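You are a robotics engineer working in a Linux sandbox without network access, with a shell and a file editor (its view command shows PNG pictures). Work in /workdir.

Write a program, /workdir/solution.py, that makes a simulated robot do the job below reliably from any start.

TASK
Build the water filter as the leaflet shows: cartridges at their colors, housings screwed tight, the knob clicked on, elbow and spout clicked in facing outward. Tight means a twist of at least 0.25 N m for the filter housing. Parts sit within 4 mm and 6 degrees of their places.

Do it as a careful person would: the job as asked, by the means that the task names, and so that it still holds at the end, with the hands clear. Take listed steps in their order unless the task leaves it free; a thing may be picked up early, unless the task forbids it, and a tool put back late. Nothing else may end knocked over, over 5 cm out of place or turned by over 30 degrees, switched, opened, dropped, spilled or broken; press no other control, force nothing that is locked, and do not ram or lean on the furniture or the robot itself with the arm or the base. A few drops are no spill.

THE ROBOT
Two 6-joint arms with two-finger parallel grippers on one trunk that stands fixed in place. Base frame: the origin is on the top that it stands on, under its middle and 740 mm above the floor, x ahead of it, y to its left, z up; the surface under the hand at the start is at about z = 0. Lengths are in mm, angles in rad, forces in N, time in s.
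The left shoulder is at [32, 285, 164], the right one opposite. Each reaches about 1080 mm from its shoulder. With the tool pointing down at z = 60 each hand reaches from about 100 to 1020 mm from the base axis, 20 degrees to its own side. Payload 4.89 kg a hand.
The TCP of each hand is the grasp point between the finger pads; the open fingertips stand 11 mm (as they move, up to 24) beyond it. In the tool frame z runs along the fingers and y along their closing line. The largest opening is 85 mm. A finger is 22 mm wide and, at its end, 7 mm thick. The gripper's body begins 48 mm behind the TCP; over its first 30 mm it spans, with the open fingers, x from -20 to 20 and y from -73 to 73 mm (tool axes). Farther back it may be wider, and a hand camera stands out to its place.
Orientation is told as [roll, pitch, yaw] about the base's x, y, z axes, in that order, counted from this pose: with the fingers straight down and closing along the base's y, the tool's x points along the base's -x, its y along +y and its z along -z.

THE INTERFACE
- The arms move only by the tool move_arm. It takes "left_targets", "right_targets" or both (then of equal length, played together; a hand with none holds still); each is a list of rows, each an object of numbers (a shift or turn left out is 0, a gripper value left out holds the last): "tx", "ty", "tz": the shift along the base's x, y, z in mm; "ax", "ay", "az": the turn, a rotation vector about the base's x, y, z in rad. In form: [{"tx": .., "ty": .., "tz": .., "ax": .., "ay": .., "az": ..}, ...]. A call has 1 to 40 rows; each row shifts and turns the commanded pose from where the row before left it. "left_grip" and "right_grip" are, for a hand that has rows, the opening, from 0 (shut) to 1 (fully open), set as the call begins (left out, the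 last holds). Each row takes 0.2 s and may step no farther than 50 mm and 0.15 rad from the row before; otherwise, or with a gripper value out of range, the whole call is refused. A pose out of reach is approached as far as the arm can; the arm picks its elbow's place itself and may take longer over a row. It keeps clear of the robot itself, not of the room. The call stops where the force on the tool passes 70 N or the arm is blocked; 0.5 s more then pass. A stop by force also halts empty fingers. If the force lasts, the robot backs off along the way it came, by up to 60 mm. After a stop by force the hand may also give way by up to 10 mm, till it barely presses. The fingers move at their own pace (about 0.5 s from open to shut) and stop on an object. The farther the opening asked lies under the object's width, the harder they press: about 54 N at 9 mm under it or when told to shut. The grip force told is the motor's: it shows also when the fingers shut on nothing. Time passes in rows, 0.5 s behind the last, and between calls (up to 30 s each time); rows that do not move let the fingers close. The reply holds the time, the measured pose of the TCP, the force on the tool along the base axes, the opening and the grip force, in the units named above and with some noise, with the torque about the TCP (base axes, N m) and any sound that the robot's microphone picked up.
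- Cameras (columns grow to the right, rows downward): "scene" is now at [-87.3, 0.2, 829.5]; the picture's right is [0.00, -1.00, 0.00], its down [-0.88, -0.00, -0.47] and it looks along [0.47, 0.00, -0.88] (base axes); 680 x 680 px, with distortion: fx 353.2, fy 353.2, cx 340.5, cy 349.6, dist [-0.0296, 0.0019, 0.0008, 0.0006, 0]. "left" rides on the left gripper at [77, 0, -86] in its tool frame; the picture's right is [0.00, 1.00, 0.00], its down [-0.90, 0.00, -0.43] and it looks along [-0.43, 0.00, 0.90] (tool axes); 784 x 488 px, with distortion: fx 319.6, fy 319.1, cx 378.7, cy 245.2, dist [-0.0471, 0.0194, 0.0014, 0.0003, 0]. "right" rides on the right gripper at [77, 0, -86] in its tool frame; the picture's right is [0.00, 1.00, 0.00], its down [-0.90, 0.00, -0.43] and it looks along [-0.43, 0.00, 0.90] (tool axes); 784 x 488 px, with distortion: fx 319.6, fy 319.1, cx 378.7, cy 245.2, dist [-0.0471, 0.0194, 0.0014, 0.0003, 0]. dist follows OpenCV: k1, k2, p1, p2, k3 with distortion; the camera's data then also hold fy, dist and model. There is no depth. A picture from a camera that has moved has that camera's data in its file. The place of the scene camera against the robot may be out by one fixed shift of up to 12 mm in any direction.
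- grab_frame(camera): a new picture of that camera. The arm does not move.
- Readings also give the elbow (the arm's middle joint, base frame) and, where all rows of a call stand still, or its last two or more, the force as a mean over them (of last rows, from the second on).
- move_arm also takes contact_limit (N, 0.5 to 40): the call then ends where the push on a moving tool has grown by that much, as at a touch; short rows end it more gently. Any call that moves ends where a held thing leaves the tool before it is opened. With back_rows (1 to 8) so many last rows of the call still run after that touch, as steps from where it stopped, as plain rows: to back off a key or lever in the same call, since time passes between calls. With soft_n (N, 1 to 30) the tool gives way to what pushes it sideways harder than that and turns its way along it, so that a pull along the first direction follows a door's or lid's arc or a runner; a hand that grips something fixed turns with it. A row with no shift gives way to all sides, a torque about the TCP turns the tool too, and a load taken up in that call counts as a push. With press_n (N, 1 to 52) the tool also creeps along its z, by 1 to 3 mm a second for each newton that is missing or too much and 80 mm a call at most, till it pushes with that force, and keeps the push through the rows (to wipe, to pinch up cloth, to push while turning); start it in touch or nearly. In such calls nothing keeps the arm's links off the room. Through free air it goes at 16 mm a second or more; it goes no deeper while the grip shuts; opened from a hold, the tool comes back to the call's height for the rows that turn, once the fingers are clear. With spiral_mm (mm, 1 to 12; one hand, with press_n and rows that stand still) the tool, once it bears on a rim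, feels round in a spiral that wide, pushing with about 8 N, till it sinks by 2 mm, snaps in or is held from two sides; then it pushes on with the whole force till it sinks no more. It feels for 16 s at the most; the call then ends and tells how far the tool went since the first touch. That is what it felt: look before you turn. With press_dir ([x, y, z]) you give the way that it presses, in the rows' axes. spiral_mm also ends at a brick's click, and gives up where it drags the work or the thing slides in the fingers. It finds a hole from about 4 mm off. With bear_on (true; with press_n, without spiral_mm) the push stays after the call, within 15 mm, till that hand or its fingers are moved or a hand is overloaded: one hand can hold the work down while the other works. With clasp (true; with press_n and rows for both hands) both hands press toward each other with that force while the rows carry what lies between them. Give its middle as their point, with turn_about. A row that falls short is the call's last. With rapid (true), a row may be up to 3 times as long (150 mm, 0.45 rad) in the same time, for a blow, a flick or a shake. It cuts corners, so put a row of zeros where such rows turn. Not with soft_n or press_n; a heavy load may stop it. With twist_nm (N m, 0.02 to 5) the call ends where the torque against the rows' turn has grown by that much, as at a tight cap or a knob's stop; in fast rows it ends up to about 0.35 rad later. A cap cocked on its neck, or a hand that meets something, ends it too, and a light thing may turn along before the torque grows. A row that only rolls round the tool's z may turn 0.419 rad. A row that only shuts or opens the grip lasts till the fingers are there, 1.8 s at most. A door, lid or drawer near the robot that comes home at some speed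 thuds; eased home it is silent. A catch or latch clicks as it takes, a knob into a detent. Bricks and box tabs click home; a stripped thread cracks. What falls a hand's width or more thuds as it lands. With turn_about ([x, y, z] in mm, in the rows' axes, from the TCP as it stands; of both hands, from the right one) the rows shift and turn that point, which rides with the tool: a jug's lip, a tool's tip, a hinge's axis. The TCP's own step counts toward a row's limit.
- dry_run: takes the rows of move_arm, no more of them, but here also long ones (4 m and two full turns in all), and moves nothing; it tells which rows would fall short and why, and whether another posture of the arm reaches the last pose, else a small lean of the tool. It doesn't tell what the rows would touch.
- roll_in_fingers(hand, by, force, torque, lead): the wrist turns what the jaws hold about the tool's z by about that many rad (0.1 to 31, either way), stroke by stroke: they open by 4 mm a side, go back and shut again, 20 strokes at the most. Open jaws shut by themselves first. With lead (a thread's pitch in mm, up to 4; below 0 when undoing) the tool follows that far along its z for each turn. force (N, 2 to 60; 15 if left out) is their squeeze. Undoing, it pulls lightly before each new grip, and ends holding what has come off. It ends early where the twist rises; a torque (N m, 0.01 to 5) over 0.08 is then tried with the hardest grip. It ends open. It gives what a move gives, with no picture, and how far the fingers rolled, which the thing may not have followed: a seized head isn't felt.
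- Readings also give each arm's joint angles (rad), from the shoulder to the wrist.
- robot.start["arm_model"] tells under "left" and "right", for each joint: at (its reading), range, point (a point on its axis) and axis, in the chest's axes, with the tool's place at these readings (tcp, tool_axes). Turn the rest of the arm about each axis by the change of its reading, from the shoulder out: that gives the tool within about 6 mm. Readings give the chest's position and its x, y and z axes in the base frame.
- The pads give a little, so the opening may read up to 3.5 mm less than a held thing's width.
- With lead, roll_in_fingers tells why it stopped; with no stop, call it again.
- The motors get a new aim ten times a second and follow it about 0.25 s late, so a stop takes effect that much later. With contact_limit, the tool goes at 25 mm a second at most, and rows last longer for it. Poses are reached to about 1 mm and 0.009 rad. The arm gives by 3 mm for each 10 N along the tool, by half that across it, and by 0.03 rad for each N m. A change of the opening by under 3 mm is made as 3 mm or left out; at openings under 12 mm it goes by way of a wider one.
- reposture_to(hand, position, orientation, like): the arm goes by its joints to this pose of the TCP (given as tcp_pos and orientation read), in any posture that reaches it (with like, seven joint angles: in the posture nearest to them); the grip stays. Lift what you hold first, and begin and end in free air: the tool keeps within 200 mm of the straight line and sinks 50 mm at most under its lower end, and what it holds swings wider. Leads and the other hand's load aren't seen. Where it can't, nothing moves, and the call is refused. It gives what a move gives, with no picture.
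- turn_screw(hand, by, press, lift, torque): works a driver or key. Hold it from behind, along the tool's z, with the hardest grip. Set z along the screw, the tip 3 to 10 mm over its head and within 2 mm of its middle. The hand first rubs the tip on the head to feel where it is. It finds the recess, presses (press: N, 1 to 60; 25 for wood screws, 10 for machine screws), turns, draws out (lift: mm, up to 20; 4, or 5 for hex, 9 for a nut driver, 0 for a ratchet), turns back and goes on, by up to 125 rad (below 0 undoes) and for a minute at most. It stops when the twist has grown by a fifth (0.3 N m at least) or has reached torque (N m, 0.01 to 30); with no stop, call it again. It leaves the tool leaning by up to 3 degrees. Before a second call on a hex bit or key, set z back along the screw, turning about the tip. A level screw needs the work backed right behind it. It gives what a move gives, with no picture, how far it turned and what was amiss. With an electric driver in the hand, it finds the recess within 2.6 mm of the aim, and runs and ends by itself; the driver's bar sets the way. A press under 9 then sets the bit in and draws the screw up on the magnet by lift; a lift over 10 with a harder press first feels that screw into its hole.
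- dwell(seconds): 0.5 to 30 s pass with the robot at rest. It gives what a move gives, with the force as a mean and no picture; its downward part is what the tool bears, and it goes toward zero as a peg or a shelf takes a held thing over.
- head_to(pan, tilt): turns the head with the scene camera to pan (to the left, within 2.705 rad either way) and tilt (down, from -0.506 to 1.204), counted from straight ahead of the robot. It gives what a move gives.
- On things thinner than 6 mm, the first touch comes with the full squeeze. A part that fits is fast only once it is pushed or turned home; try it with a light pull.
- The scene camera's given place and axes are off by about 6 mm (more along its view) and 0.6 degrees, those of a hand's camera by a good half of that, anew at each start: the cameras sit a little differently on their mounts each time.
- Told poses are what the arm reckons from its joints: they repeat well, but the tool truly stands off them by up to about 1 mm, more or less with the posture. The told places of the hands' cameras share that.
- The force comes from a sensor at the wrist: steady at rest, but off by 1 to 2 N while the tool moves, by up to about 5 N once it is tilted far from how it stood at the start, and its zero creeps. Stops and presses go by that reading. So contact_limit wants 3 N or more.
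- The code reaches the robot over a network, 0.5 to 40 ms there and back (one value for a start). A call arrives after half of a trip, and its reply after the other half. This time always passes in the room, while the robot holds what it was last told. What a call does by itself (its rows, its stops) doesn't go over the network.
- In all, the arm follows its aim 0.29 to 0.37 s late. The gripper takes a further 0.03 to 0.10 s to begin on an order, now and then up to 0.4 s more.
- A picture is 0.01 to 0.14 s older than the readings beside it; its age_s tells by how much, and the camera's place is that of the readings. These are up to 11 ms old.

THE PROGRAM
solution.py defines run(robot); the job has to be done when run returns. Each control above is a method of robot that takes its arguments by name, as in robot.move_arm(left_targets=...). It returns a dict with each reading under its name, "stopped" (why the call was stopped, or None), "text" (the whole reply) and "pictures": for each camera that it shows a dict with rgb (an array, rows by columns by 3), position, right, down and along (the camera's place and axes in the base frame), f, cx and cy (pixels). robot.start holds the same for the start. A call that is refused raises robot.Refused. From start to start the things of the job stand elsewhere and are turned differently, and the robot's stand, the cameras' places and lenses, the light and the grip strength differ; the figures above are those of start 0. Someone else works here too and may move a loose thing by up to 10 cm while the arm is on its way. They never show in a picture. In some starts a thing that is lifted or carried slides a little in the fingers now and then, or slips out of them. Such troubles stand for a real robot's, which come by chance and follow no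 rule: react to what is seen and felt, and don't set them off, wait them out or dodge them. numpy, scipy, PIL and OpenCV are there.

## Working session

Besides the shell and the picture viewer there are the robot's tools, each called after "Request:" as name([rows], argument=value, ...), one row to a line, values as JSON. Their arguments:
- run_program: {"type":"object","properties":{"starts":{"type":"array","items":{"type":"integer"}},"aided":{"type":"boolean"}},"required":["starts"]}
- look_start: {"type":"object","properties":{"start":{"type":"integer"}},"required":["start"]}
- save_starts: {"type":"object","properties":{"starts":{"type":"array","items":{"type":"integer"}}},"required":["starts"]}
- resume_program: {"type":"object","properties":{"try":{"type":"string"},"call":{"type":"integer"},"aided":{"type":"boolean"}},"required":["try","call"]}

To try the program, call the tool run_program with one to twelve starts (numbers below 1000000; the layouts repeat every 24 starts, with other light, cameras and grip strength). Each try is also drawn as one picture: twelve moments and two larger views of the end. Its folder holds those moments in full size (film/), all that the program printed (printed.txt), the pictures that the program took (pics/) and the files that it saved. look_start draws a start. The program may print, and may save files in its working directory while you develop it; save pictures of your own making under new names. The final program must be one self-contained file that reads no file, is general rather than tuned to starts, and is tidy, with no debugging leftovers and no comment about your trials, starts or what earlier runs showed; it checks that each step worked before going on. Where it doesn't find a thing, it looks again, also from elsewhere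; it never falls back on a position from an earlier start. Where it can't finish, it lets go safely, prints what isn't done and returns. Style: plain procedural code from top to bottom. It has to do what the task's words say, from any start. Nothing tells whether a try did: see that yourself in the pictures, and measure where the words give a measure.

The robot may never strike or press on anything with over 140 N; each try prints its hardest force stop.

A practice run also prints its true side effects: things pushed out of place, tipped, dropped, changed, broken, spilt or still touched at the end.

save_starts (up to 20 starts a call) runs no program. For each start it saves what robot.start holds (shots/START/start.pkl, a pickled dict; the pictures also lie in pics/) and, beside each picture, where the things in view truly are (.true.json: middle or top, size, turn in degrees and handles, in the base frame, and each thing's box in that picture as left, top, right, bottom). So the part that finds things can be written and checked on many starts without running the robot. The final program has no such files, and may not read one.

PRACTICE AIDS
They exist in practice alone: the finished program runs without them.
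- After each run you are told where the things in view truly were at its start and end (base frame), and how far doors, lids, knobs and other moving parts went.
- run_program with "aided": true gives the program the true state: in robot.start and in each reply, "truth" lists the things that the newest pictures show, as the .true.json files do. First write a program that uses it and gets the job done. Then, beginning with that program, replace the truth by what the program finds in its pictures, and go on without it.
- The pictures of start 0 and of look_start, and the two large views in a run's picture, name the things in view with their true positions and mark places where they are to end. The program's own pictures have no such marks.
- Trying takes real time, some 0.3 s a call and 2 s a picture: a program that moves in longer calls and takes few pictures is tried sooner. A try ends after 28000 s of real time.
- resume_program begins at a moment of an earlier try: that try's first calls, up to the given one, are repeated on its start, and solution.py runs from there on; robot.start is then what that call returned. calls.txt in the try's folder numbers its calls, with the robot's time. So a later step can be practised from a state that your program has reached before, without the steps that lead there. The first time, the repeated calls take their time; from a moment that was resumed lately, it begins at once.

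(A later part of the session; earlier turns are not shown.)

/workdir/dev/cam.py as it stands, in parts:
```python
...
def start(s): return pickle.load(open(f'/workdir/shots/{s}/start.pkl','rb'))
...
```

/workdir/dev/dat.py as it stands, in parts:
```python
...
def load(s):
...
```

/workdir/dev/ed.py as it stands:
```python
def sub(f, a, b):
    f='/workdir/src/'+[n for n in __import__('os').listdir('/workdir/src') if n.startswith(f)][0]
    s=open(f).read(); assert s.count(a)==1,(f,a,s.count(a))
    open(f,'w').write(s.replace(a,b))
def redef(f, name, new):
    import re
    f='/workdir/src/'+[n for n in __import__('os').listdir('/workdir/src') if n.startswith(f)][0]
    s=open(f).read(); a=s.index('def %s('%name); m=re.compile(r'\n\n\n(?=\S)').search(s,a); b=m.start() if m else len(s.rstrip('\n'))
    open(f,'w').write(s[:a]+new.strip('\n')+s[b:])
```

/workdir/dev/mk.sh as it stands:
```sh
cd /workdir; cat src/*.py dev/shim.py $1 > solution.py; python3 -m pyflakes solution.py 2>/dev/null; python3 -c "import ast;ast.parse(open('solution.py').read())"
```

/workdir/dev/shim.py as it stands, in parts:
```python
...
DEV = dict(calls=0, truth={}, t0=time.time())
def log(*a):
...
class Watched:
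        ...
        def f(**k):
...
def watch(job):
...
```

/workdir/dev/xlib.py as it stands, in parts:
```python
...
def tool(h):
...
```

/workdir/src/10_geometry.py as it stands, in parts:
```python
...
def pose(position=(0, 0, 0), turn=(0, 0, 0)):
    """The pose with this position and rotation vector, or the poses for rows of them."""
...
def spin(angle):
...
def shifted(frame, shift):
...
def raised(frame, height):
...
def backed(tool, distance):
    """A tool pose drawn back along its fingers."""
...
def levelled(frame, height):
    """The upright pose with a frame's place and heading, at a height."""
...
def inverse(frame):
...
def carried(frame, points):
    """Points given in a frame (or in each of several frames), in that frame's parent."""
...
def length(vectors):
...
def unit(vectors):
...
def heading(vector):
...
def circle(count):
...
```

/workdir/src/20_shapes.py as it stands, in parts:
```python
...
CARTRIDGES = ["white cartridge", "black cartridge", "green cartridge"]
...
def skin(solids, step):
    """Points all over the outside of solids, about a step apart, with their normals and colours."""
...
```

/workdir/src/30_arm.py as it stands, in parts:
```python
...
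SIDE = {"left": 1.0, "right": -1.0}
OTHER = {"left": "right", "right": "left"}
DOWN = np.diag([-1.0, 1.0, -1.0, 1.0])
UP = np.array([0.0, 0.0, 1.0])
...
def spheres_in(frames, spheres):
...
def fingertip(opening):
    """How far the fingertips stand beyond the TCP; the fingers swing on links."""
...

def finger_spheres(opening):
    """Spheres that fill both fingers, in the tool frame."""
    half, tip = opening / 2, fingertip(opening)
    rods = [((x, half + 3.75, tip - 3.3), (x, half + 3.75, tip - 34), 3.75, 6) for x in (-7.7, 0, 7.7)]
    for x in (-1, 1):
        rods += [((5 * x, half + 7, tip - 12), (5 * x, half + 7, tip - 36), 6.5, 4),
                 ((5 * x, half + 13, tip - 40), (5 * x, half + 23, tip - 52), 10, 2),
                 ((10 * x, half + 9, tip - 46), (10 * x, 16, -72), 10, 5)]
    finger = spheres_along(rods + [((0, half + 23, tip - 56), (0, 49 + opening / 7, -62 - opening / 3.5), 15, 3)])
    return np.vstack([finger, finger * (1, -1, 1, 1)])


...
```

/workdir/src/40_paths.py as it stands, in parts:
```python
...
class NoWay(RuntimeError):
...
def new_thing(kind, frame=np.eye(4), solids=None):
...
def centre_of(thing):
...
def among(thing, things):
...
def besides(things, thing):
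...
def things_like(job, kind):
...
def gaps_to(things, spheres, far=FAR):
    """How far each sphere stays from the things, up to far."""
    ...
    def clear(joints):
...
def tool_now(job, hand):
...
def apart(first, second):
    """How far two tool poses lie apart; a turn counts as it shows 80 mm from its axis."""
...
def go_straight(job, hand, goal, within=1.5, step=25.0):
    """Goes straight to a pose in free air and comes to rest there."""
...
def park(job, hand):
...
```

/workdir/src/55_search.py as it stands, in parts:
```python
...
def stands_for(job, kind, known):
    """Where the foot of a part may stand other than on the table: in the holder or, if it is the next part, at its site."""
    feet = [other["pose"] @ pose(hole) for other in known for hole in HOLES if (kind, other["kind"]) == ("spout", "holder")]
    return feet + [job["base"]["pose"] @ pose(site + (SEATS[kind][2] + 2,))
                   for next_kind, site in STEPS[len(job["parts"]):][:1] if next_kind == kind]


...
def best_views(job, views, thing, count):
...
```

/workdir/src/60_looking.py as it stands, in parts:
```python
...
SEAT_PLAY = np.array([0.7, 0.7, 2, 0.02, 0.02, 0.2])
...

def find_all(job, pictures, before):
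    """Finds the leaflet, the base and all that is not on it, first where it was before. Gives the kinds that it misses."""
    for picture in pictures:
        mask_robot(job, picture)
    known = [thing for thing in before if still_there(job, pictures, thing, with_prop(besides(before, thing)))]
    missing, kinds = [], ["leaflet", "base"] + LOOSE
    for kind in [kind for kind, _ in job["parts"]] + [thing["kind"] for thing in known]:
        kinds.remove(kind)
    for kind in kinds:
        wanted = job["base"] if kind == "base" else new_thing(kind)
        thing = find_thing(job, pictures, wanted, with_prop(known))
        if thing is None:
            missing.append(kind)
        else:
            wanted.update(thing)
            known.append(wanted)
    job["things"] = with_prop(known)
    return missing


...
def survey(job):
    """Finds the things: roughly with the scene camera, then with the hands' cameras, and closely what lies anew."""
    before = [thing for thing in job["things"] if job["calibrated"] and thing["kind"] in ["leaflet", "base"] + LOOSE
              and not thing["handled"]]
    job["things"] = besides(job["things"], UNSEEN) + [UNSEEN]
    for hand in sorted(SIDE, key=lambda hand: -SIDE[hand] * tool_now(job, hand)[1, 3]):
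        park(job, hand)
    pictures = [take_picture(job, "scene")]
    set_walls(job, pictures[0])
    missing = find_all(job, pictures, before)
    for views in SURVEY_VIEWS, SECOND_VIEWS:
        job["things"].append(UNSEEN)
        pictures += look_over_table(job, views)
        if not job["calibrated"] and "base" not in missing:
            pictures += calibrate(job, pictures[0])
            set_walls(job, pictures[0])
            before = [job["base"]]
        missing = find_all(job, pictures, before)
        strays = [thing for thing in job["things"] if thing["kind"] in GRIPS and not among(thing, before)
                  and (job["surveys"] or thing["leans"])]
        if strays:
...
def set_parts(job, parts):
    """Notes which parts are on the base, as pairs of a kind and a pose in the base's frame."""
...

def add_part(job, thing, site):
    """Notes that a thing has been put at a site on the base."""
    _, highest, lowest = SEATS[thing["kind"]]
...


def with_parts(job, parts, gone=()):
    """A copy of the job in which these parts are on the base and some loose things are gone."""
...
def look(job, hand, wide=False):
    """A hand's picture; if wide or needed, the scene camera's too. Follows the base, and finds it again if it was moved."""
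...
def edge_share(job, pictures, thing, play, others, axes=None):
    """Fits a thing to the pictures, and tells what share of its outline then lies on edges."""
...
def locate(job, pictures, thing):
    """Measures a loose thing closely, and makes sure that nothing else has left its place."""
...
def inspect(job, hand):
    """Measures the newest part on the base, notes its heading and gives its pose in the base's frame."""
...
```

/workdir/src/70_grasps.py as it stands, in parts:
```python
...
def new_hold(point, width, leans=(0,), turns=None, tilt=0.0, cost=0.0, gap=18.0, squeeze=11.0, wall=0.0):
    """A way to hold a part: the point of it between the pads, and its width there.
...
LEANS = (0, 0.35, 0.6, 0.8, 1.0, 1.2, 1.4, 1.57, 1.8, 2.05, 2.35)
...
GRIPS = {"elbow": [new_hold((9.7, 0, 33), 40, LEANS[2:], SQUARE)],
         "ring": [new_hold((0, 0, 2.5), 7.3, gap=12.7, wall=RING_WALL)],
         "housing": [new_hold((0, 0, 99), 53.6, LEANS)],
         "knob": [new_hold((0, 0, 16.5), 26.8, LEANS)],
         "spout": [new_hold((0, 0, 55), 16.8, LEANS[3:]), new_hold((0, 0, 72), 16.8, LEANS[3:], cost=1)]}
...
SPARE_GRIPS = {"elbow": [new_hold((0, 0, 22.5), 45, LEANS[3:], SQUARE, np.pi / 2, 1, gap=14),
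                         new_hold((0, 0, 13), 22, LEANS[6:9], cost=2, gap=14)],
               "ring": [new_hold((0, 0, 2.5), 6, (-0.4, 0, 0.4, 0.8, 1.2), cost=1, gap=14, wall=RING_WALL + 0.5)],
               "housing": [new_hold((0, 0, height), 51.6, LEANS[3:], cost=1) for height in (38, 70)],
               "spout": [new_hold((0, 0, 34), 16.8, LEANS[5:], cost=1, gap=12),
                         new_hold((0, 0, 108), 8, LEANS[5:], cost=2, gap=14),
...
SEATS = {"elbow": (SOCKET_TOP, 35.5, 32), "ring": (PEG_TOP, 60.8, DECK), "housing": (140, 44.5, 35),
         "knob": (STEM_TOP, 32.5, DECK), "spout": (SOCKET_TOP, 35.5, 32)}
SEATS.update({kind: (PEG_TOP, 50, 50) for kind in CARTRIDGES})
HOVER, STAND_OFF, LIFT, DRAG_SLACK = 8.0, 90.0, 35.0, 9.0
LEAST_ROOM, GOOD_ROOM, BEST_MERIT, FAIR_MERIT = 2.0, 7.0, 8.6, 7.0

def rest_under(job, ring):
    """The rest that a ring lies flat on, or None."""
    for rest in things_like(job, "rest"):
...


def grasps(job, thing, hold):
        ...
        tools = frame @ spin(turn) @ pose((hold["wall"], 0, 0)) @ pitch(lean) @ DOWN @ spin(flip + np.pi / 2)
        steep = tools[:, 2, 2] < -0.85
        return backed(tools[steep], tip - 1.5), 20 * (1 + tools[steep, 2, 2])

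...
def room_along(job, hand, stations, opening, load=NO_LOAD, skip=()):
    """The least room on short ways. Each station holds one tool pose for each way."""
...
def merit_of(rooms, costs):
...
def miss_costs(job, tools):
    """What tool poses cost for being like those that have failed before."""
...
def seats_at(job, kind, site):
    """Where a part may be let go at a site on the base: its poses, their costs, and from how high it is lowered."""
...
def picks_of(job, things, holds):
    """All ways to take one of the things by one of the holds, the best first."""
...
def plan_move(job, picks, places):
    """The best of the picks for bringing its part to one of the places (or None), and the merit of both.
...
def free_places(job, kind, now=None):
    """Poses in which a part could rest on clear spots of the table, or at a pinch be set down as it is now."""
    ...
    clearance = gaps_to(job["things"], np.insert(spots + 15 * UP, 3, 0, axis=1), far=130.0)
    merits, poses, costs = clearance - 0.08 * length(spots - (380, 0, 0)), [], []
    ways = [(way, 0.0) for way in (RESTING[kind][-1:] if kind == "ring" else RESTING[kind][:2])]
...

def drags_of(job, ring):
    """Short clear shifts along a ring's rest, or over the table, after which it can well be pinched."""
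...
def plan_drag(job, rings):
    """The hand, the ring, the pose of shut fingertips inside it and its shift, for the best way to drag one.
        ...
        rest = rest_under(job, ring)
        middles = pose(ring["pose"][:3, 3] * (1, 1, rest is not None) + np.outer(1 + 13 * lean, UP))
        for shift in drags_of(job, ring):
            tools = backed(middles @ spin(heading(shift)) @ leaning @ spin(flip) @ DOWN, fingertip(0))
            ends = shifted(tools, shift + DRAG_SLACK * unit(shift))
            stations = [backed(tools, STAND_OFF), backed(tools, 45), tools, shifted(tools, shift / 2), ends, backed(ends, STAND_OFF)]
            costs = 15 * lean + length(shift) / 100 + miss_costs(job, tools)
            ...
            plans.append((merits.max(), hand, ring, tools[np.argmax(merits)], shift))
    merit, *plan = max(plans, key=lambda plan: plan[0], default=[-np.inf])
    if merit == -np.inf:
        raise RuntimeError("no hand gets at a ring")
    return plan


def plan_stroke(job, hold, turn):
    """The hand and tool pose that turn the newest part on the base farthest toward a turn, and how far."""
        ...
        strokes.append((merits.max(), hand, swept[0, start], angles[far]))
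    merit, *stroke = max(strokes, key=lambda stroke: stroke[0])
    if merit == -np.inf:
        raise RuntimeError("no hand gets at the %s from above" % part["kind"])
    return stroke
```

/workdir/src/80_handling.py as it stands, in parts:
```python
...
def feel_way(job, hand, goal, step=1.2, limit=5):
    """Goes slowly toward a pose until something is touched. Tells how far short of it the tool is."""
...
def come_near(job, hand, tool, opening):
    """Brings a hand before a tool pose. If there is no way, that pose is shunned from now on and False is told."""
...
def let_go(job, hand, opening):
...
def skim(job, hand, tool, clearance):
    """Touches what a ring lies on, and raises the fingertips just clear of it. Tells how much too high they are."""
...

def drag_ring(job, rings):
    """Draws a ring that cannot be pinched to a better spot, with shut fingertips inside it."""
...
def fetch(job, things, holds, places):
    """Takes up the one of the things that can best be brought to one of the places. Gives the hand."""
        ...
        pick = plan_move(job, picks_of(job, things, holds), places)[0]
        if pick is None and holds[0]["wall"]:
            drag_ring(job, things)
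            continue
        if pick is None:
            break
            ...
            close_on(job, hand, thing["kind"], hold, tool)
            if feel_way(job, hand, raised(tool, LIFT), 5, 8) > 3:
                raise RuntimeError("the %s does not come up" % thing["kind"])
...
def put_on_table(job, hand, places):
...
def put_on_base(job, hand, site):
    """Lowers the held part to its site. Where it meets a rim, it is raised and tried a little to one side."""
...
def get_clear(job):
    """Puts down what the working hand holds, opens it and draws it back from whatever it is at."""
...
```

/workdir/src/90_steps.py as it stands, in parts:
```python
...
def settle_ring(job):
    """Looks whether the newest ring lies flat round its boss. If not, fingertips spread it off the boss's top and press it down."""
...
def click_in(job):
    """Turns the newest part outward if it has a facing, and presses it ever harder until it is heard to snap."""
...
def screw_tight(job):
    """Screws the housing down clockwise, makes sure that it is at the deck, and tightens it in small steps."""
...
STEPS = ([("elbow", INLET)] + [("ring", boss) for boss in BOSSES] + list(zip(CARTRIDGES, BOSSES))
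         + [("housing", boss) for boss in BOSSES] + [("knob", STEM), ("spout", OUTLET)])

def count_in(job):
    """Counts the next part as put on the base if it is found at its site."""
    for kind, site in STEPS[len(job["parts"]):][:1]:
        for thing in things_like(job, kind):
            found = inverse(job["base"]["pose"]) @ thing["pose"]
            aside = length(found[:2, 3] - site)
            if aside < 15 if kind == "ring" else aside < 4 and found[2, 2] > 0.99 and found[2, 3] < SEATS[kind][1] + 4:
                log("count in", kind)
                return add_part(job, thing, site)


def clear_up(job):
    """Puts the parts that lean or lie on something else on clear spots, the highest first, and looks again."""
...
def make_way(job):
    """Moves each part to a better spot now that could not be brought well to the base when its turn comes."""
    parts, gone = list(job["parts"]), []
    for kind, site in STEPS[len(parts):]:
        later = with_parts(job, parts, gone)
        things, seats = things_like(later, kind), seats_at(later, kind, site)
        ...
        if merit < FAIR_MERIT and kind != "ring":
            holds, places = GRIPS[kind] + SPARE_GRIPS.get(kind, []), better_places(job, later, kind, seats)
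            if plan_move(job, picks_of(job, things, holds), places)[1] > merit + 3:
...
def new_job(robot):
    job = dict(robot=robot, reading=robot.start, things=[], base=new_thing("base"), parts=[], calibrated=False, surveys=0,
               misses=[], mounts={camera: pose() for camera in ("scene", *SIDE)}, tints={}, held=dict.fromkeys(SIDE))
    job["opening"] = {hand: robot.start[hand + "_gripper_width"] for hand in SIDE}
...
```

```bash
cd /workdir; cp -r src src_bak_047; cat > dev/p48.py <<'E'
exec(open('/workdir/dev/ed.py').read())

# ---- steps by state
sub('60', '''def add_part(job, thing, site):''', '''def step_of(part):
    kind, seat = part
    return kind, tuple(seat[:2, 3])


def open_steps(job):
    """The steps whose parts are not on the base."""
    return [step for step in STEPS if step not in map(step_of, job["parts"])]


def add_part(job, thing, site):''')
sub('55', '''    """Where the foot of a part may stand other than on the table: in the holder or, if it is the next part, at its site."""''',
 '''    """Where the foot of a part may stand other than on the table: in the holder or at a free site on the base."""''')
sub('55', '''                   for next_kind, site in STEPS[len(job["parts"]):][:1] if next_kind == kind]''',
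 '''                   for next_kind, site in open_steps(job)[:1] if next_kind == kind]''')
sub('60', '''def find_all(job, pictures, before):''', '''def check_cartridges(job, pictures):
    """Counts a cartridge that has no housing yet as loose again, if it has been knocked askew or off its peg."""
    for part in job["parts"]:
        kind, site = step_of(part)
        if kind in CARTRIDGES and ("housing", site) in open_steps(job):
            thing, rest = new_thing(kind, job["base"]["pose"] @ part[1]), besides(job["parts"], part)
            views = best_views(job, [(picture, picture["free"]) for picture in pictures], thing, 4)
            share = edge_share(job, [picture for picture, _ in views], thing, SEAT_PLAY, with_parts(job, rest)["things"], thing["pose"])
            log("  upright", kind, round(share, 2))
            if share < 0.42:
                set_parts(job, rest)
                job["things"].append(thing)


def find_all(job, pictures, before):''')
sub('60', '''        missing = find_all(job, pictures, before)
        strays =''', '''        missing = find_all(job, pictures, before)
        if "base" not in missing and not all_upright(job, pictures):
            missing = find_all(job, pictures, before)
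        strays =''')
redef('60', 'check_cartridges', '''
def all_upright(job, pictures):
    """Whether the cartridges without a housing still stand on their pegs. Those that do not count as loose again."""
    parts = job["parts"]
    for part in parts:
        kind, site = step_of(part)
        if kind in CARTRIDGES and ("housing", site) in open_steps(job):
            thing, without = new_thing(kind, job["base"]["pose"] @ part[1]), besides(job["parts"], part)
            views = best_views(job, [(picture, picture["free"]) for picture in pictures], thing, 4)
            others = with_parts(job, without)["things"]
            share = edge_share(job, [picture for picture, _ in views], thing, SEAT_PLAY, others, thing["pose"])
            log("  upright", kind, round(share, 2))
            if share < 0.42:
                set_parts(job, without)
                job["things"].append(thing)
    return job["parts"] is parts
''')

# ---- more holds, ring pinches that stay over the table
sub('70', '''                         new_hold((0, 0, 13), 22, LEANS[6:9], cost=2, gap=14)],''',
'''                         new_hold((0, 0, 13), 22, LEANS[6:9], cost=2, gap=14),
                         new_hold((0, 0, 44), 21.6, LEANS[5:10], cost=2, gap=12)],
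               "knob": [new_hold((0, 0, height), 26.8, LEANS, cost=2, gap=12) for height in (1, 27)],''')
sub('70', '''new_hold((0, 0, 2.5), 6, (-0.4, 0, 0.4, 0.8, 1.2), cost=1''', '''new_hold((0, 0, 2.5), 6, (-0.6, -0.3, 0, 0.3, 0.6, 0.9, 1.2), cost=1''')
sub('70', '''        steep = tools[:, 2, 2] < -0.85
        return backed(tools[steep], tip - 1.5), 20 * (1 + tools[steep, 2, 2])''',
'''        tools = backed(tools, tip - 1.5)
        lowest = tip_corners(tools, hold["opening"])[..., 2].min(axis=1)
        fit = (tools[:, 2, 2] < -0.85) & (lowest > min(thing["pose"][2, 3], 0) - 1.5)
        return tools[fit], 20 * (1 + tools[fit, 2, 2])''')
sub('30', '''def finger_spheres(opening):''', '''def tip_corners(tools, opening):
    """The outer corners of the fingertips, for rows of tool poses."""
    return carried(tools, [(11 * x, (opening / 2 + 7) * y, fingertip(opening)) for x in (-1, 1) for y in (-1, 1)])


def finger_spheres(opening):''')

sub('70', '''def plan_stroke(job, hold, turn):''', '''def plan_nudge(job, thing):
    """The hand, the pose of shut fingertips behind a part or on it, and their shift, to slide or roll it clear."""
    points, others = carried(thing["pose"], skin(thing["solids"], 5)[0]), besides(job["things"], thing) + job["walls"]
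    middle, spheres = points.mean(axis=0), np.insert(points, 3, 0, axis=1)
    lean, way, turn = np.array(list(itertools.product((0, 0.3, 0.6, 0.9), circle(8), circle(4)))).T
    leaning = pose(turn=lean[:, None] * np.c_[np.cos(way), np.sin(way), 0 * way])
    plans = []
    for angle in circle(12) + heading(thing["pose"][:3, 2]):
        ahead = np.array([np.cos(angle), np.sin(angle), 0])
        gaps = np.array([gaps_to(others, spheres + np.append(far * ahead, 0)) for far in np.linspace(0, NUDGE, 5)])
        if gaps.min() < min(gaps[0].min(), 0) - 2:
            continue
        gain = (gaps[-1].mean() - gaps[0].mean()) / 2 + 4 * ahead @ unit(TABLE_MIDDLE - middle)
        # The fingertips' lowest edge comes just behind the part's top, or low behind the part.
        tools = spin(angle) @ leaning @ spin(turn) @ DOWN
        corners = tip_corners(tools, 0)
        lowest = corners[..., 2:] < corners[..., 2:].min(axis=1, keepdims=True) + 1
        tools = shifted(tools, -np.sum(corners * lowest, axis=1) / lowest.sum(axis=1))
        top = points[np.argmax(points[:, 2] - length((points - middle + 9 * ahead)[:, :2]))]
        in_line = points[np.abs((points - middle) @ np.cross(UP, ahead)) < 12]
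        behind = middle + (np.min((in_line - middle) @ ahead) - 18) * ahead
        behind[2] = in_line[:, 2].min() + min(6, np.ptp(in_line[:, 2]) / 2)
        for hand, (spot, cost, slack) in itertools.product(SIDE, ((top, 3, 0), (behind, 0, 8))):
            starts, shift = shifted(tools, spot), (NUDGE + slack) * ahead
            ends = shifted(starts, shift)
            rooms = np.minimum(room_along(job, hand, [backed(starts, distance) for distance in (STAND_OFF, 45, 12)], 0),
                               room_along(job, hand, [starts, ends, backed(ends, STAND_OFF)], 0, skip=[thing]))
            merits = merit_of(rooms, cost - gain + 3 * lean + miss_costs(job, starts))
            plans.append((merits.max(), hand, starts[np.argmax(merits)], shift))
    return best_plan(plans)


def plan_stroke(job, hold, turn):''')
sub('70', '''    merit, *plan = max(plans, key=lambda plan: plan[0], default=[-np.inf])
    if merit == -np.inf:
        raise RuntimeError("no hand gets at a ring")
    return plan''', '''    return best_plan(plans)''')
sub('70', '''    merit, *stroke = max(strokes, key=lambda stroke: stroke[0])
    if merit == -np.inf:
        raise RuntimeError("no hand gets at the %s from above" % part["kind"])
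    return stroke''', '''    if not best_plan(strokes):
        raise RuntimeError("no hand gets at the %s from above" % part["kind"])
    return best_plan(strokes)''')
sub('70', '''def drags_of(job, ring):''', '''def best_plan(plans):
    """Of plans that each begin with their merit: the rest of the best one, or None if none will do."""
    merit, *plan = max(plans, key=lambda plan: plan[0], default=[-np.inf])
    return plan if merit > -np.inf else None


def drags_of(job, ring):''')
sub('70', '''HOVER, STAND_OFF, LIFT, DRAG_SLACK = 8.0, 90.0, 35.0, 9.0''', '''HOVER, STAND_OFF, LIFT, DRAG_SLACK, NUDGE = 8.0, 90.0, 35.0, 9.0, 45.0
TABLE_MIDDLE = np.array([380.0, 0.0, 0.0])''')
sub('70', '''length(spots - (380, 0, 0))''', '''length(spots - TABLE_MIDDLE)''')
sub('70', '''def rest_under(job, ring):''', '''def all_holds(kind):
    return GRIPS[kind] + SPARE_GRIPS[kind]


def rest_under(job, ring):''')
# a leaning ring: the fingertips may go to either side of its middle
sub('70', '''        middles = pose(ring["pose"][:3, 3] * (1, 1, rest is not None) + np.outer(1 + 13 * lean, UP))
        for shift in drags_of(job, ring):
''', '''        for shift in drags_of(job, ring):
            middle = ring["pose"][:3, 3] * (1, 1, rest is not None) + 5 * ring["leans"] * unit(shift)
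            middles = pose(middle + np.outer(1 + 13 * lean, UP))
''')

# ---- handling
redef('80', 'drag_ring', '''
def drag_ring(job, hand, ring, tool, shift):
    """Draws a ring that cannot be pinched to a better spot, with shut fingertips inside it."""
    ring["handled"] = True
    log("drag", hand, ring["pose"][:3, 3], shift, tool[:3, 2])
    if not come_near(job, hand, tool, 0):
        return
    planned = ring["pose"][:3, 3] * (1, 1, 0)
    locate(job, look(job, hand, wide=True), ring)
    if skim(job, hand, shifted(tool, ring["pose"][:3, 3] * (1, 1, 0) - planned), 1.4) > 3:
        raise RuntimeError("something is in the way to the ring")
    end = shifted(job["aim"][hand], shift)
    if feel_way(job, hand, shifted(end, DRAG_SLACK * unit(shift)), 3) > 3:
        raise RuntimeError("something is in the way of the ring")
    go_straight(job, hand, end)
    flat = levelled(ring["pose"], ring["pose"][2, 3] if rest_under(job, ring) else 0)
    ring.update(pose=shifted(flat, shift), leans=False)
    let_go(job, hand, 0)


def nudge(job, thing, hand, tool, shift):
    """Pushes a part along with shut fingertips; where they land on it, they press lightly and take it with them."""
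    thing["handled"] = True
    log("nudge", thing["kind"], hand, centre_of(thing), tool[:3, 3], shift, tool[:3, 2])
    if not come_near(job, hand, tool, 0):
        return
    job["misses"].append(tool)
    go_straight(job, hand, backed(tool, 20))
    on_it = feel_way(job, hand, backed(tool, -3), 0.8, 4) > 1.5 or job["reading"]["stopped"]
    feel_way(job, hand, shifted(job["aim"][hand], shift - 2 * bool(on_it) * UP), 3, 18)
    let_go(job, hand, 0)
''')
sub('80', '''        if pick is None and holds[0]["wall"]:
            drag_ring(job, things)
            continue
''', '''        drag = plan_drag(job, things) if pick is None and holds[0]["wall"] else None
        if drag:
            drag_ring(job, *drag)
            continue
''')
sub('80', '''            if feel_way(job, hand, raised(tool, LIFT), 5, 8) > 3:''', '''            # What stands askew on a peg comes off along its own axis.
            upward = thing["pose"][:3, 2] * np.sign(thing["pose"][2, 2])
            if feel_way(job, hand, shifted(tool, LIFT * (upward if upward[2] > 0.85 else UP)), 5, 8) > 3:''')

redef('90', 'count_in', '''
def count_in(job):
    """Counts the parts that are found at their sites as put on the base."""
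    for kind, site in open_steps(job):
        for thing in things_like(job, kind):
            found = inverse(job["base"]["pose"]) @ thing["pose"]
            aside = length(found[:2, 3] - site)
            if aside < 15 if kind == "ring" else aside < 4 and found[2, 2] > 0.99 and found[2, 3] < SEATS[kind][1] + 4:
                log("count in", kind)
                add_part(job, thing, site)
                break
''')
redef('90', 'clear_up', '''
def put_aside(job, thing):
    """Puts a part on a clear spot. False if there is no way to take it."""
    holds, places = all_holds(thing["kind"]), free_places(job, thing["kind"], thing["pose"])
    if plan_move(job, picks_of(job, [thing], holds), places)[0] is None:
        return False
    log("put aside", thing["kind"])
    put_on_table(job, fetch(job, [thing], holds, places), places)
    return True


def misses_at(job, thing):
    return [miss for miss in job["misses"] if gaps_to([thing], np.append(miss[:3, 3], 0)[None])[0] < 32]


def work_free(job, thing):
    """Gets a part out of a tight spot: takes it or a part that hems it in away, or else shifts it with the fingertips."""
    misses, spheres = misses_at(job, thing), spheres_in(thing["pose"], np.insert(skin(thing["solids"], 8)[0], 3, 0, axis=1))
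    job["misses"] = [miss for miss in job["misses"] if len(misses) < 3 or not among(miss, misses)]
    near = [other for other in job["things"] if other["kind"] in GRIPS and gaps_to([other], spheres).min() < 25]
    if len(misses) < 3 and any(put_aside(job, other) for other in [thing] + besides(near, thing)):
        return
    drag = plan_drag(job, [thing]) if thing["kind"] == "ring" else None
    push = None if drag else plan_nudge(job, thing)
    if drag:
        drag_ring(job, *drag)
    elif push:
        nudge(job, thing, *push)
    elif not put_aside(job, thing):
        raise RuntimeError("no hand gets at the " + thing["kind"])


def awkward_parts(job):
    """The parts that lean or lie on something, the highest first, that grasps have failed on, or that are next and cannot be taken."""
    parts = [thing for thing in job["things"] if thing["kind"] in GRIPS]
    awkward = [thing for thing in parts if thing["leans"] or len(misses_at(job, thing)) >= 3]
    for kind, _ in open_steps(job)[:1]:
        things = things_like(job, kind)
        if not picks_of(job, things, all_holds(kind)) and not (kind == "ring" and plan_drag(job, things)):
            awkward.append(things[0])
    return sorted(awkward, key=lambda thing: -centre_of(thing)[2])


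def clear_up(job):
    """Looks round, and frees awkward parts one by one."""
    for _ in range(6):
        survey(job)
        count_in(job)
        awkward = awkward_parts(job)
        if not awkward:
            return
        work_free(job, awkward[0])
    survey(job)
''')
sub('90', '''    for kind, site in STEPS[len(parts):]:
        later''', '''    for kind, site in open_steps(job):
        later''')
sub('90', '''GRIPS[kind] + SPARE_GRIPS.get(kind, []), better_places''', '''all_holds(kind), better_places''')
redef('90', 'run', '''
def do_step(job, step):
    """Brings a step's part to its site, unless it is there, and fastens it."""
    kind, site = step
    log("== step", STEPS.index(step), kind, job["reading"]["t"])
    if step in open_steps(job):
        hand = fetch(job, things_like(job, kind), GRIPS[kind], seats_at(job, kind, site))
        put_on_base(job, hand, site)
    set_parts(job, sorted(job["parts"], key=lambda part: step_of(part) == step))
    if kind == "ring":
        settle_ring(job)
    elif kind in CARTRIDGES:
        inspect(job, job["working hand"])
    elif kind == "housing":
        screw_tight(job)
    else:
        click_in(job)
    job["fastened"].append(step)


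def steps_left(job):
    return [step for step in STEPS if step in open_steps(job) or step not in job["fastened"]]


def run(robot):
    job, troubles = new_job(robot), []
    watch(job)
    while steps_left(job) and troubles.count(steps_left(job)[0]) < 8 and len(troubles) < 20:
        try:
            clear_up(job)
            make_way(job)
            for step in steps_left(job):
                do_step(job, step)
        except (RuntimeError, robot.Refused) as trouble:
            troubles.append(steps_left(job)[0])
            print("Trouble: %s. Looking again." % trouble)
            log("TROUBLE", trouble, "|", job["reading"].get("stopped"), tool_now(job, job["working hand"])[:3, 3])
            try:
                get_clear(job)
            except (RuntimeError, robot.Refused) as trouble:
                print("Trouble: %s." % trouble)
    for hand in job["working hand"], OTHER[job["working hand"]]:
        try:
            park(job, hand)
        except (RuntimeError, robot.Refused) as trouble:
            print("The %s arm stays where it is: %s." % (hand, trouble))
    print("Not done: " + ", ".join(kind for kind, _ in steps_left(job)) if steps_left(job) else "The filter is built.")
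''')
sub('90', '''               misses=[], mounts''', '''               fastened=[], misses=[], mounts''')
E
python3 dev/p48.py && cat > dev/e3.py <<'E'
exec(open('/workdir/dev/rp.py').read())
for a in sys.argv[1:]:
    run,kind=a.split(':');R=glob.glob('/workdir/runs/'+run)[0]
    n=max(int(f.split('job')[-1][:-4]) for f in glob.glob(R+'/job*.pkl'));job=pickle.load(open(R+'/job%d.pkl'%n,'rb'))
    job['misses']=[];job['fastened']=[];job['held']=dict(left=None,right=None)
    job['base']=things_like(job,'base')[0]
    t=sorted(things_like(job,kind),key=lambda t:(not t['leans'],not t['handled']))[0]
    t0=time.time();P=picks_of(job,[t],all_holds(kind));pl,m=plan_move(job,P,free_places(job,kind,t['pose']))
    print(a,centre_of(t),t['leans'],len(P),'picks',m,pl and (pl['hold']['frame'][:3,3],pl['tool'][:3,3],pl['tool'][:3,2],pl['merit']),'%.1fs'%(time.time()-t0))
    if kind=='ring':
        d=plan_drag(job,[t]);print('   drag',d and (d[0],d[2][:3,3],d[2][:3,2],d[3]))
    t0=time.time();p=plan_nudge(job,t);print('   nudge',p and (p[0],p[1][:3,3],p[1][:3,2],p[2]),'%.1fs'%(time.time()-t0))
    count_in(job);print('   awkward',[x['kind'] for x in awkward_parts(job)],[step_of(p) for p in job['parts']][-1:])
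E
python3 dev/e3.py 047_start45:elbow 047_start46:knob 047_start47:knob 047_start35:ring 047_start37:ring 047_start56:housing
```

```text
047_start45:elbow [ 135.33 -118.73   38.97] True 0 picks -inf None 0.2s
   nudge ('left', array([142.55, -80.76,  63.44]), array([ 0.23,  0.19, -0.96]), array([ -4.9 , -52.77,   0.  ])) 1.7s
   awkward ['elbow', 'elbow'] []
047_start46:knob [ 437.81 -253.73   11.  ] False 135 picks 13.258394818305744 (array([ 0.,  0., 27.]), array([ 435.1 , -256.44,   37.49]), array([ 0.24,  0.24, -0.94]), np.float64(5.022158541221474)) 1.5s
   nudge None 0.0s
   awkward [] [('housing', (np.float64(80.0), np.float64(0.0)))]
047_start47:knob [437.3   12.61  13.  ] False 3 picks 4.869477733135787 (array([0., 0., 1.]), array([444.73,  19.29,  25.68]), array([ 0.,  0., -1.]), np.float64(4.269479682024809)) 0.4s
   nudge ('right', array([435.97,  19.18,  48.75]), array([ 0.16, -0.77, -0.62]), array([-9.28, 44.03,  0.  ])) 8.1s
   awkward [] [('housing', (np.float64(80.0), np.float64(0.0)))]
047_start35:ring [329.37  34.26  45.72] True 4 picks 0.027638917077898117 (array([0. , 0. , 2.5]), array([299.95,  20.34,  71.5 ]), array([ 0.52, -0.05, -0.86]), np.float64(0.2968051528338074)) 0.4s
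   drag None
   nudge None 0.1s
   awkward [] [('ring', (np.float64(80.0), np.float64(0.0)))]
047_start37:ring [ 306.09 -463.22   10.41] True 73 picks 16.32929099398284 (array([0. , 0. , 2.5]), array([ 320.43, -439.28,   27.77]), array([-0.27, -0.11, -0.96]), np.float64(7.7292909939828425)) 0.2s
   drag ('right', array([ 318.86, -461.91,   28.54]), array([-0.35, -0.06, -0.94]), array([45.,  0.,  0.]))
   nudge ('right', array([ 269.96, -477.86,   34.34]), array([-0.52, -0.21, -0.83]), array([49.12, 19.91,  0.  ])) 1.2s
   awkward ['ring'] [('ring', (np.float64(-100.0), np.float64(0.0)))]
047_start56:housing [711.85 327.18  27.16] False 0 picks -inf None 0.1s
   nudge ('left', array([714.91, 336.94,  79.34]), array([ 0.56, -0.07, -0.83]), array([-35.6 , -27.52,   0.  ])) 1.6s
   awkward ['housing'] [('housing', (np.float64(-10.0), np.float64(0.0)))]
```

```bash
cd /workdir; for s in 45 56 35 46; do echo == $s; grep -E "TROUBLE|DROP" runs/047_start$s/log.txt | cut -c1-120 | head -8; done
cat > dev/x9.py <<'E'

# resume from a pickled job
import glob
_new_job = new_job
def new_job(robot):
    job = _new_job(robot)
    for R in sorted(glob.glob('/workdir/runs/0[4-9]*_start*'), reverse=True):
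        try: T = {int(l.split()[0]): float(l.split()[1]) for l in open(R + '/calls.txt') if l[:1].isdigit()}
        except OSError: continue
        for f in glob.glob(R + '/job*.pkl'):
            n = int(f.split('job')[-1][:-4])
            if abs(T.get(n, -9) - robot.start['t']) < 0.11:
                old = pickle.load(open(f, 'rb'))
                if apart(old['aim'][old['working hand']], tool_now(job, old['working hand'])) < 60:
                    job.update({k: v for k, v in old.items() if k != 'aim'})
                    if 'fastened' not in old: job['fastened'] = [step_of(p) for p in job['parts']]
                    DEV['resumed'] = f
                    return job
    raise SystemExit('no state')
_watch = watch
def watch(job):
    _watch(job); print(DEV['resumed']); get_clear(job)
_do_step = do_step
def do_step(job, step):
    _do_step(job, step)
    DEV['steps'] = DEV.get('steps', 0) + 1
    if DEV['steps'] >= STOP_AFTER.get(step[0], 1): raise SystemExit('enough')
STOP_AFTER = {'ring': 2}
E
sh dev/mk.sh dev/x9.py
```

```text
== 45
  44 DROP elbow [183.  -95.2 143.7]
  45 TROUBLE the right arm was stopped on its way | None [122.2 -89.  130.8]
  68 TROUBLE there is no way to take the elbow | None [ 133.9 -118.6  211.5]
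  84 TROUBLE there is no way to take the elbow | None [419.7  64.3 229.9]
 100 TROUBLE there is no way to take the elbow | None [ 420.  -274.7  230. ]
 117 TROUBLE there is no way to take the elbow | None [419.4  64.1 230.3]
 134 TROUBLE there is no way to take the elbow | None [ 420.2 -274.7  229.7]
== 56
  42 DROP housing [592.  293.9 250.6]
  43 TROUBLE the left arm was stopped on its way | None [606.1 253.9 317. ]
 120 DROP ring [345.2 -59.3 126.1]
 121 TROUBLE the left arm was stopped on its way | None [354.7 -37.8 128.8]
 365 DROP green cartridge [281.6 -76.8 254.2]
 366 TROUBLE the left arm was stopped on its way | None [248.2 -80.8 221.7]
 595 TROUBLE there is no way to take the housing | None [284.  -20.9 236.6]
 612 TROUBLE there is no way to take the housing | None [ 421.  -217.   229.9]
== 35
  43 DROP elbow [ 377.  -253.8  101.6]
  44 TROUBLE the right arm was stopped on its way | None [ 359.3 -217.3  119.9]
 185 DROP ring [337.6  42.2 132.5]
 186 TROUBLE the right arm was stopped on its way | None [318.7 114.1 133.5]
 215 TROUBLE no hand gets at a ring | None [ 199.1 -202.9  174.2]
 231 TROUBLE no hand gets at a ring | None [419.6 262.1 230. ]
 254 TROUBLE no hand gets at a ring | None [379.   86.8 147.5]
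 285 TROUBLE no hand gets at a ring | None [329.4  35.1 215.9]
== 46
  44 DROP spout [ 438.7 -368.7  142.6]
  45 TROUBLE the right arm was stopped on its way | None [ 383.3 -328.1  113.4]
 132 DROP ring [ 221.  -165.4  140.6]
 133 TROUBLE the left arm was stopped on its way | None [ 232.8 -145.6  140. ]
 567 DROP housing [547.9 313.9 256.7]
 568 TROUBLE the left arm was stopped on its way | None [530.9 286.5 249.8]
 689 TROUBLE there is no way to take the knob | None [378.9  46.4 236.3]
 713 TROUBLE there is no way to take the knob | None [ 439.5 -253.2  243.8]
```

Request:
resume_program(try="047_start45", call=45, aided=true)

```text
start 45: the program crashed; ended at 1982 s after 579 calls; force stops 0; side effects: none; picture: runs/048_start45/film.png
truly, at the start (base frame, mm): water filter base middle [287.0, -140.0, 33.0], turned -13.0 degrees; seal ring middle [244.0, -311.0, 15.0], turned -92.0 degrees; white filter cartridge middle [212.0, 85.0, 45.0], turned -28.0 degrees; seal ring middle [241.0, -395.0, 15.0], turned -92.0 degrees; black filter cartridge middle [254.0, 398.0, 45.0], turned 167.0 degrees; seal ring middle [238.0, -479.0, 15.0], turned -92.0 degrees; green filter cartridge middle [120.0, 179.0, 45.0], turned -76.0 degrees; filter housing middle [369.0, 64.0, 28.0], turned -92.0 degrees; filter housing middle [274.0, 249.0, 28.0], turned 82.0 degrees; filter housing middle [412.0, 212.0, 28.0], turned 20.0 degrees; inlet elbow middle [428.0, -294.0, 9.0], turned 72.0 degrees; flow knob middle [306.0, -276.0, 11.0], turned 88.0 degrees; filter spout middle [444.0, -447.0, 10.0], turned -16.0 degrees; water filter leaflet middle [643.0, -104.0, 133.0], turned -88.0 degrees; spout holder middle [483.0, -433.0, 11.0], turned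 -71.0 degrees; seal rest middle [241.0, -395.0, 6.0], turned -92.0 degrees
truly, at the end (base frame, mm): water filter base middle [286.0, -141.0, 33.0], turned -12.0 degrees; seal ring middle [244.0, -311.0, 15.0], turned -92.0 degrees; white filter cartridge middle [212.0, 85.0, 45.0], turned -28.0 degrees; seal ring middle [241.0, -395.0, 15.0], turned -92.0 degrees; black filter cartridge middle [254.0, 398.0, 45.0], turned 167.0 degrees; seal ring middle [238.0, -479.0, 15.0], turned -92.0 degrees; green filter cartridge middle [120.0, 179.0, 45.0], turned -76.0 degrees; filter housing middle [369.0, 64.0, 28.0], turned -92.0 degrees; filter housing middle [274.0, 249.0, 28.0], turned 82.0 degrees; filter housing middle [412.0, 212.0, 28.0], turned 20.0 degrees; inlet elbow middle [119.0, -104.0, 55.0], turned -14.0 degrees; flow knob middle [306.0, -276.0, 11.0], turned 88.0 degrees; filter spout middle [444.0, -447.0, 10.0], turned -16.0 degrees; seal rest middle [241.0, -395.0, 6.0], turned -92.0 degrees
/workdir/runs/047_start45/job45.pkl
Trouble: there is no way to take the elbow. Looking again.
Trouble: there is no way to take the elbow. Looking again.
enough
```

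Request:
resume_program(try="047_start35", call=186, aided=true)

```text
start 35: the program crashed; ended at 910 s after 166 calls; force stops 0; side effects: none; picture: runs/049_start35/film.png
truly, at the start (base frame, mm): water filter base middle [301.0, 101.0, 33.0], turned -67.0 degrees; seal ring middle [297.0, -143.0, 15.0], turned -99.0 degrees; white filter cartridge middle [237.0, 377.0, 45.0], turned -11.0 degrees; seal ring middle [283.0, -226.0, 15.0], turned -99.0 degrees; seal ring middle [269.0, -310.0, 15.0], turned -99.0 degrees; filter housing middle [389.0, 362.0, 57.0], turned -81.0 degrees; filter housing middle [384.0, 494.0, 57.0], turned -115.0 degrees; filter housing middle [498.0, 437.0, 28.0], turned -94.0 degrees; inlet elbow middle [392.0, -358.0, 9.0], turned 59.0 degrees; flow knob middle [382.0, -242.0, 11.0], turned 80.0 degrees; filter spout middle [423.0, -399.0, 10.0], turned 39.0 degrees; water filter leaflet middle [571.0, 69.0, 133.0], turned -93.0 degrees; spout holder middle [447.0, -245.0, 11.0], turned -90.0 degrees; seal rest middle [283.0, -226.0, 6.0], turned -99.0 degrees
truly, at the end (base frame, mm): water filter base middle [301.0, 101.0, 33.0], turned -67.0 degrees; seal ring middle [296.0, 110.0, 33.0], turned -124.0 degrees; white filter cartridge middle [237.0, 377.0, 45.0], turned -11.0 degrees; seal ring middle [332.0, 26.0, 33.0], turned -161.0 degrees; black filter cartridge middle [192.0, 462.0, 45.0], turned 89.0 degrees; seal ring middle [263.0, 192.0, 33.0], turned 113.0 degrees; green filter cartridge middle [266.0, 458.0, 45.0], turned -58.0 degrees; filter housing middle [389.0, 362.0, 57.0], turned -81.0 degrees; filter housing middle [384.0, 494.0, 57.0], turned -115.0 degrees; filter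 housing middle [498.0, 437.0, 28.0], turned -94.0 degrees; inlet elbow middle [235.0, 258.0, 55.0], turned -67.0 degrees; flow knob middle [382.0, -242.0, 11.0], turned 80.0 degrees; filter spout middle [199.0, -159.0, 10.0], turned 134.0 degrees; water filter leaflet middle [571.0, 69.0, 133.0], turned -93.0 degrees; seal rest middle [283.0, -226.0, 6.0], turned -99.0 degrees; spout holder middle [447.0, -245.0, 11.0], turned -90.0 degrees
/workdir/runs/047_start35/job186.pkl
Trouble: the right arm was stopped on its way. Looking again.
enough
```

Request:
resume_program(try="047_start37", call=196, aided=true)

```text
start 37: the program crashed; ended at 944 s after 171 calls; force stops 0; side effects: none; picture: runs/050_start37/film.png
truly, at the start (base frame, mm): water filter base middle [246.0, -143.0, 33.0], turned 141.0 degrees; seal ring middle [259.0, -411.0, 15.0], turned -65.0 degrees; white filter cartridge middle [108.0, 88.0, 45.0], turned 120.0 degrees; seal ring middle [296.0, -487.0, 15.0], turned -65.0 degrees; black filter cartridge middle [189.0, 228.0, 45.0], turned 148.0 degrees; seal ring middle [332.0, -563.0, 15.0], turned -65.0 degrees; green filter cartridge middle [183.0, 320.0, 45.0], turned 58.0 degrees; filter housing middle [330.0, 198.0, 28.0], turned -61.0 degrees; filter housing middle [435.0, 277.0, 28.0], turned -95.0 degrees; filter housing middle [540.0, 236.0, 28.0], turned 75.0 degrees; inlet elbow middle [566.0, -394.0, 9.0], turned -78.0 degrees; flow knob middle [372.0, -333.0, 11.0], turned 94.0 degrees; filter spout middle [478.0, -435.0, 19.0], turned -163.0 degrees; spout holder middle [447.0, -445.0, 11.0], turned -90.0 degrees; water filter leaflet middle [579.0, -84.0, 133.0], turned -96.0 degrees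; seal rest middle [296.0, -487.0, 6.0], turned -65.0 degrees
truly, at the end (base frame, mm): water filter base middle [246.0, -143.0, 33.0], turned 141.0 degrees; seal ring middle [184.0, -92.0, 33.0], turned 97.0 degrees; white filter cartridge middle [108.0, 88.0, 45.0], turned 120.0 degrees; seal ring middle [255.0, -150.0, 33.0], turned -35.0 degrees; black filter cartridge middle [189.0, 228.0, 45.0], turned 148.0 degrees; seal ring middle [324.0, -205.0, 33.0], turned -28.0 degrees; green filter cartridge middle [183.0, 320.0, 45.0], turned 58.0 degrees; filter housing middle [330.0, 198.0, 28.0], turned -61.0 degrees; filter housing middle [435.0, 277.0, 28.0], turned -95.0 degrees; filter housing middle [301.0, 422.0, 28.0], turned 40.0 degrees; inlet elbow middle [379.0, -251.0, 55.0], turned 141.0 degrees; flow knob middle [372.0, -333.0, 11.0], turned 94.0 degrees; filter spout middle [240.0, 99.0, 10.0], turned -135.0 degrees; water filter leaflet middle [579.0, -88.0, 133.0], turned -96.0 degrees
/workdir/runs/047_start37/job196.pkl
enough
```

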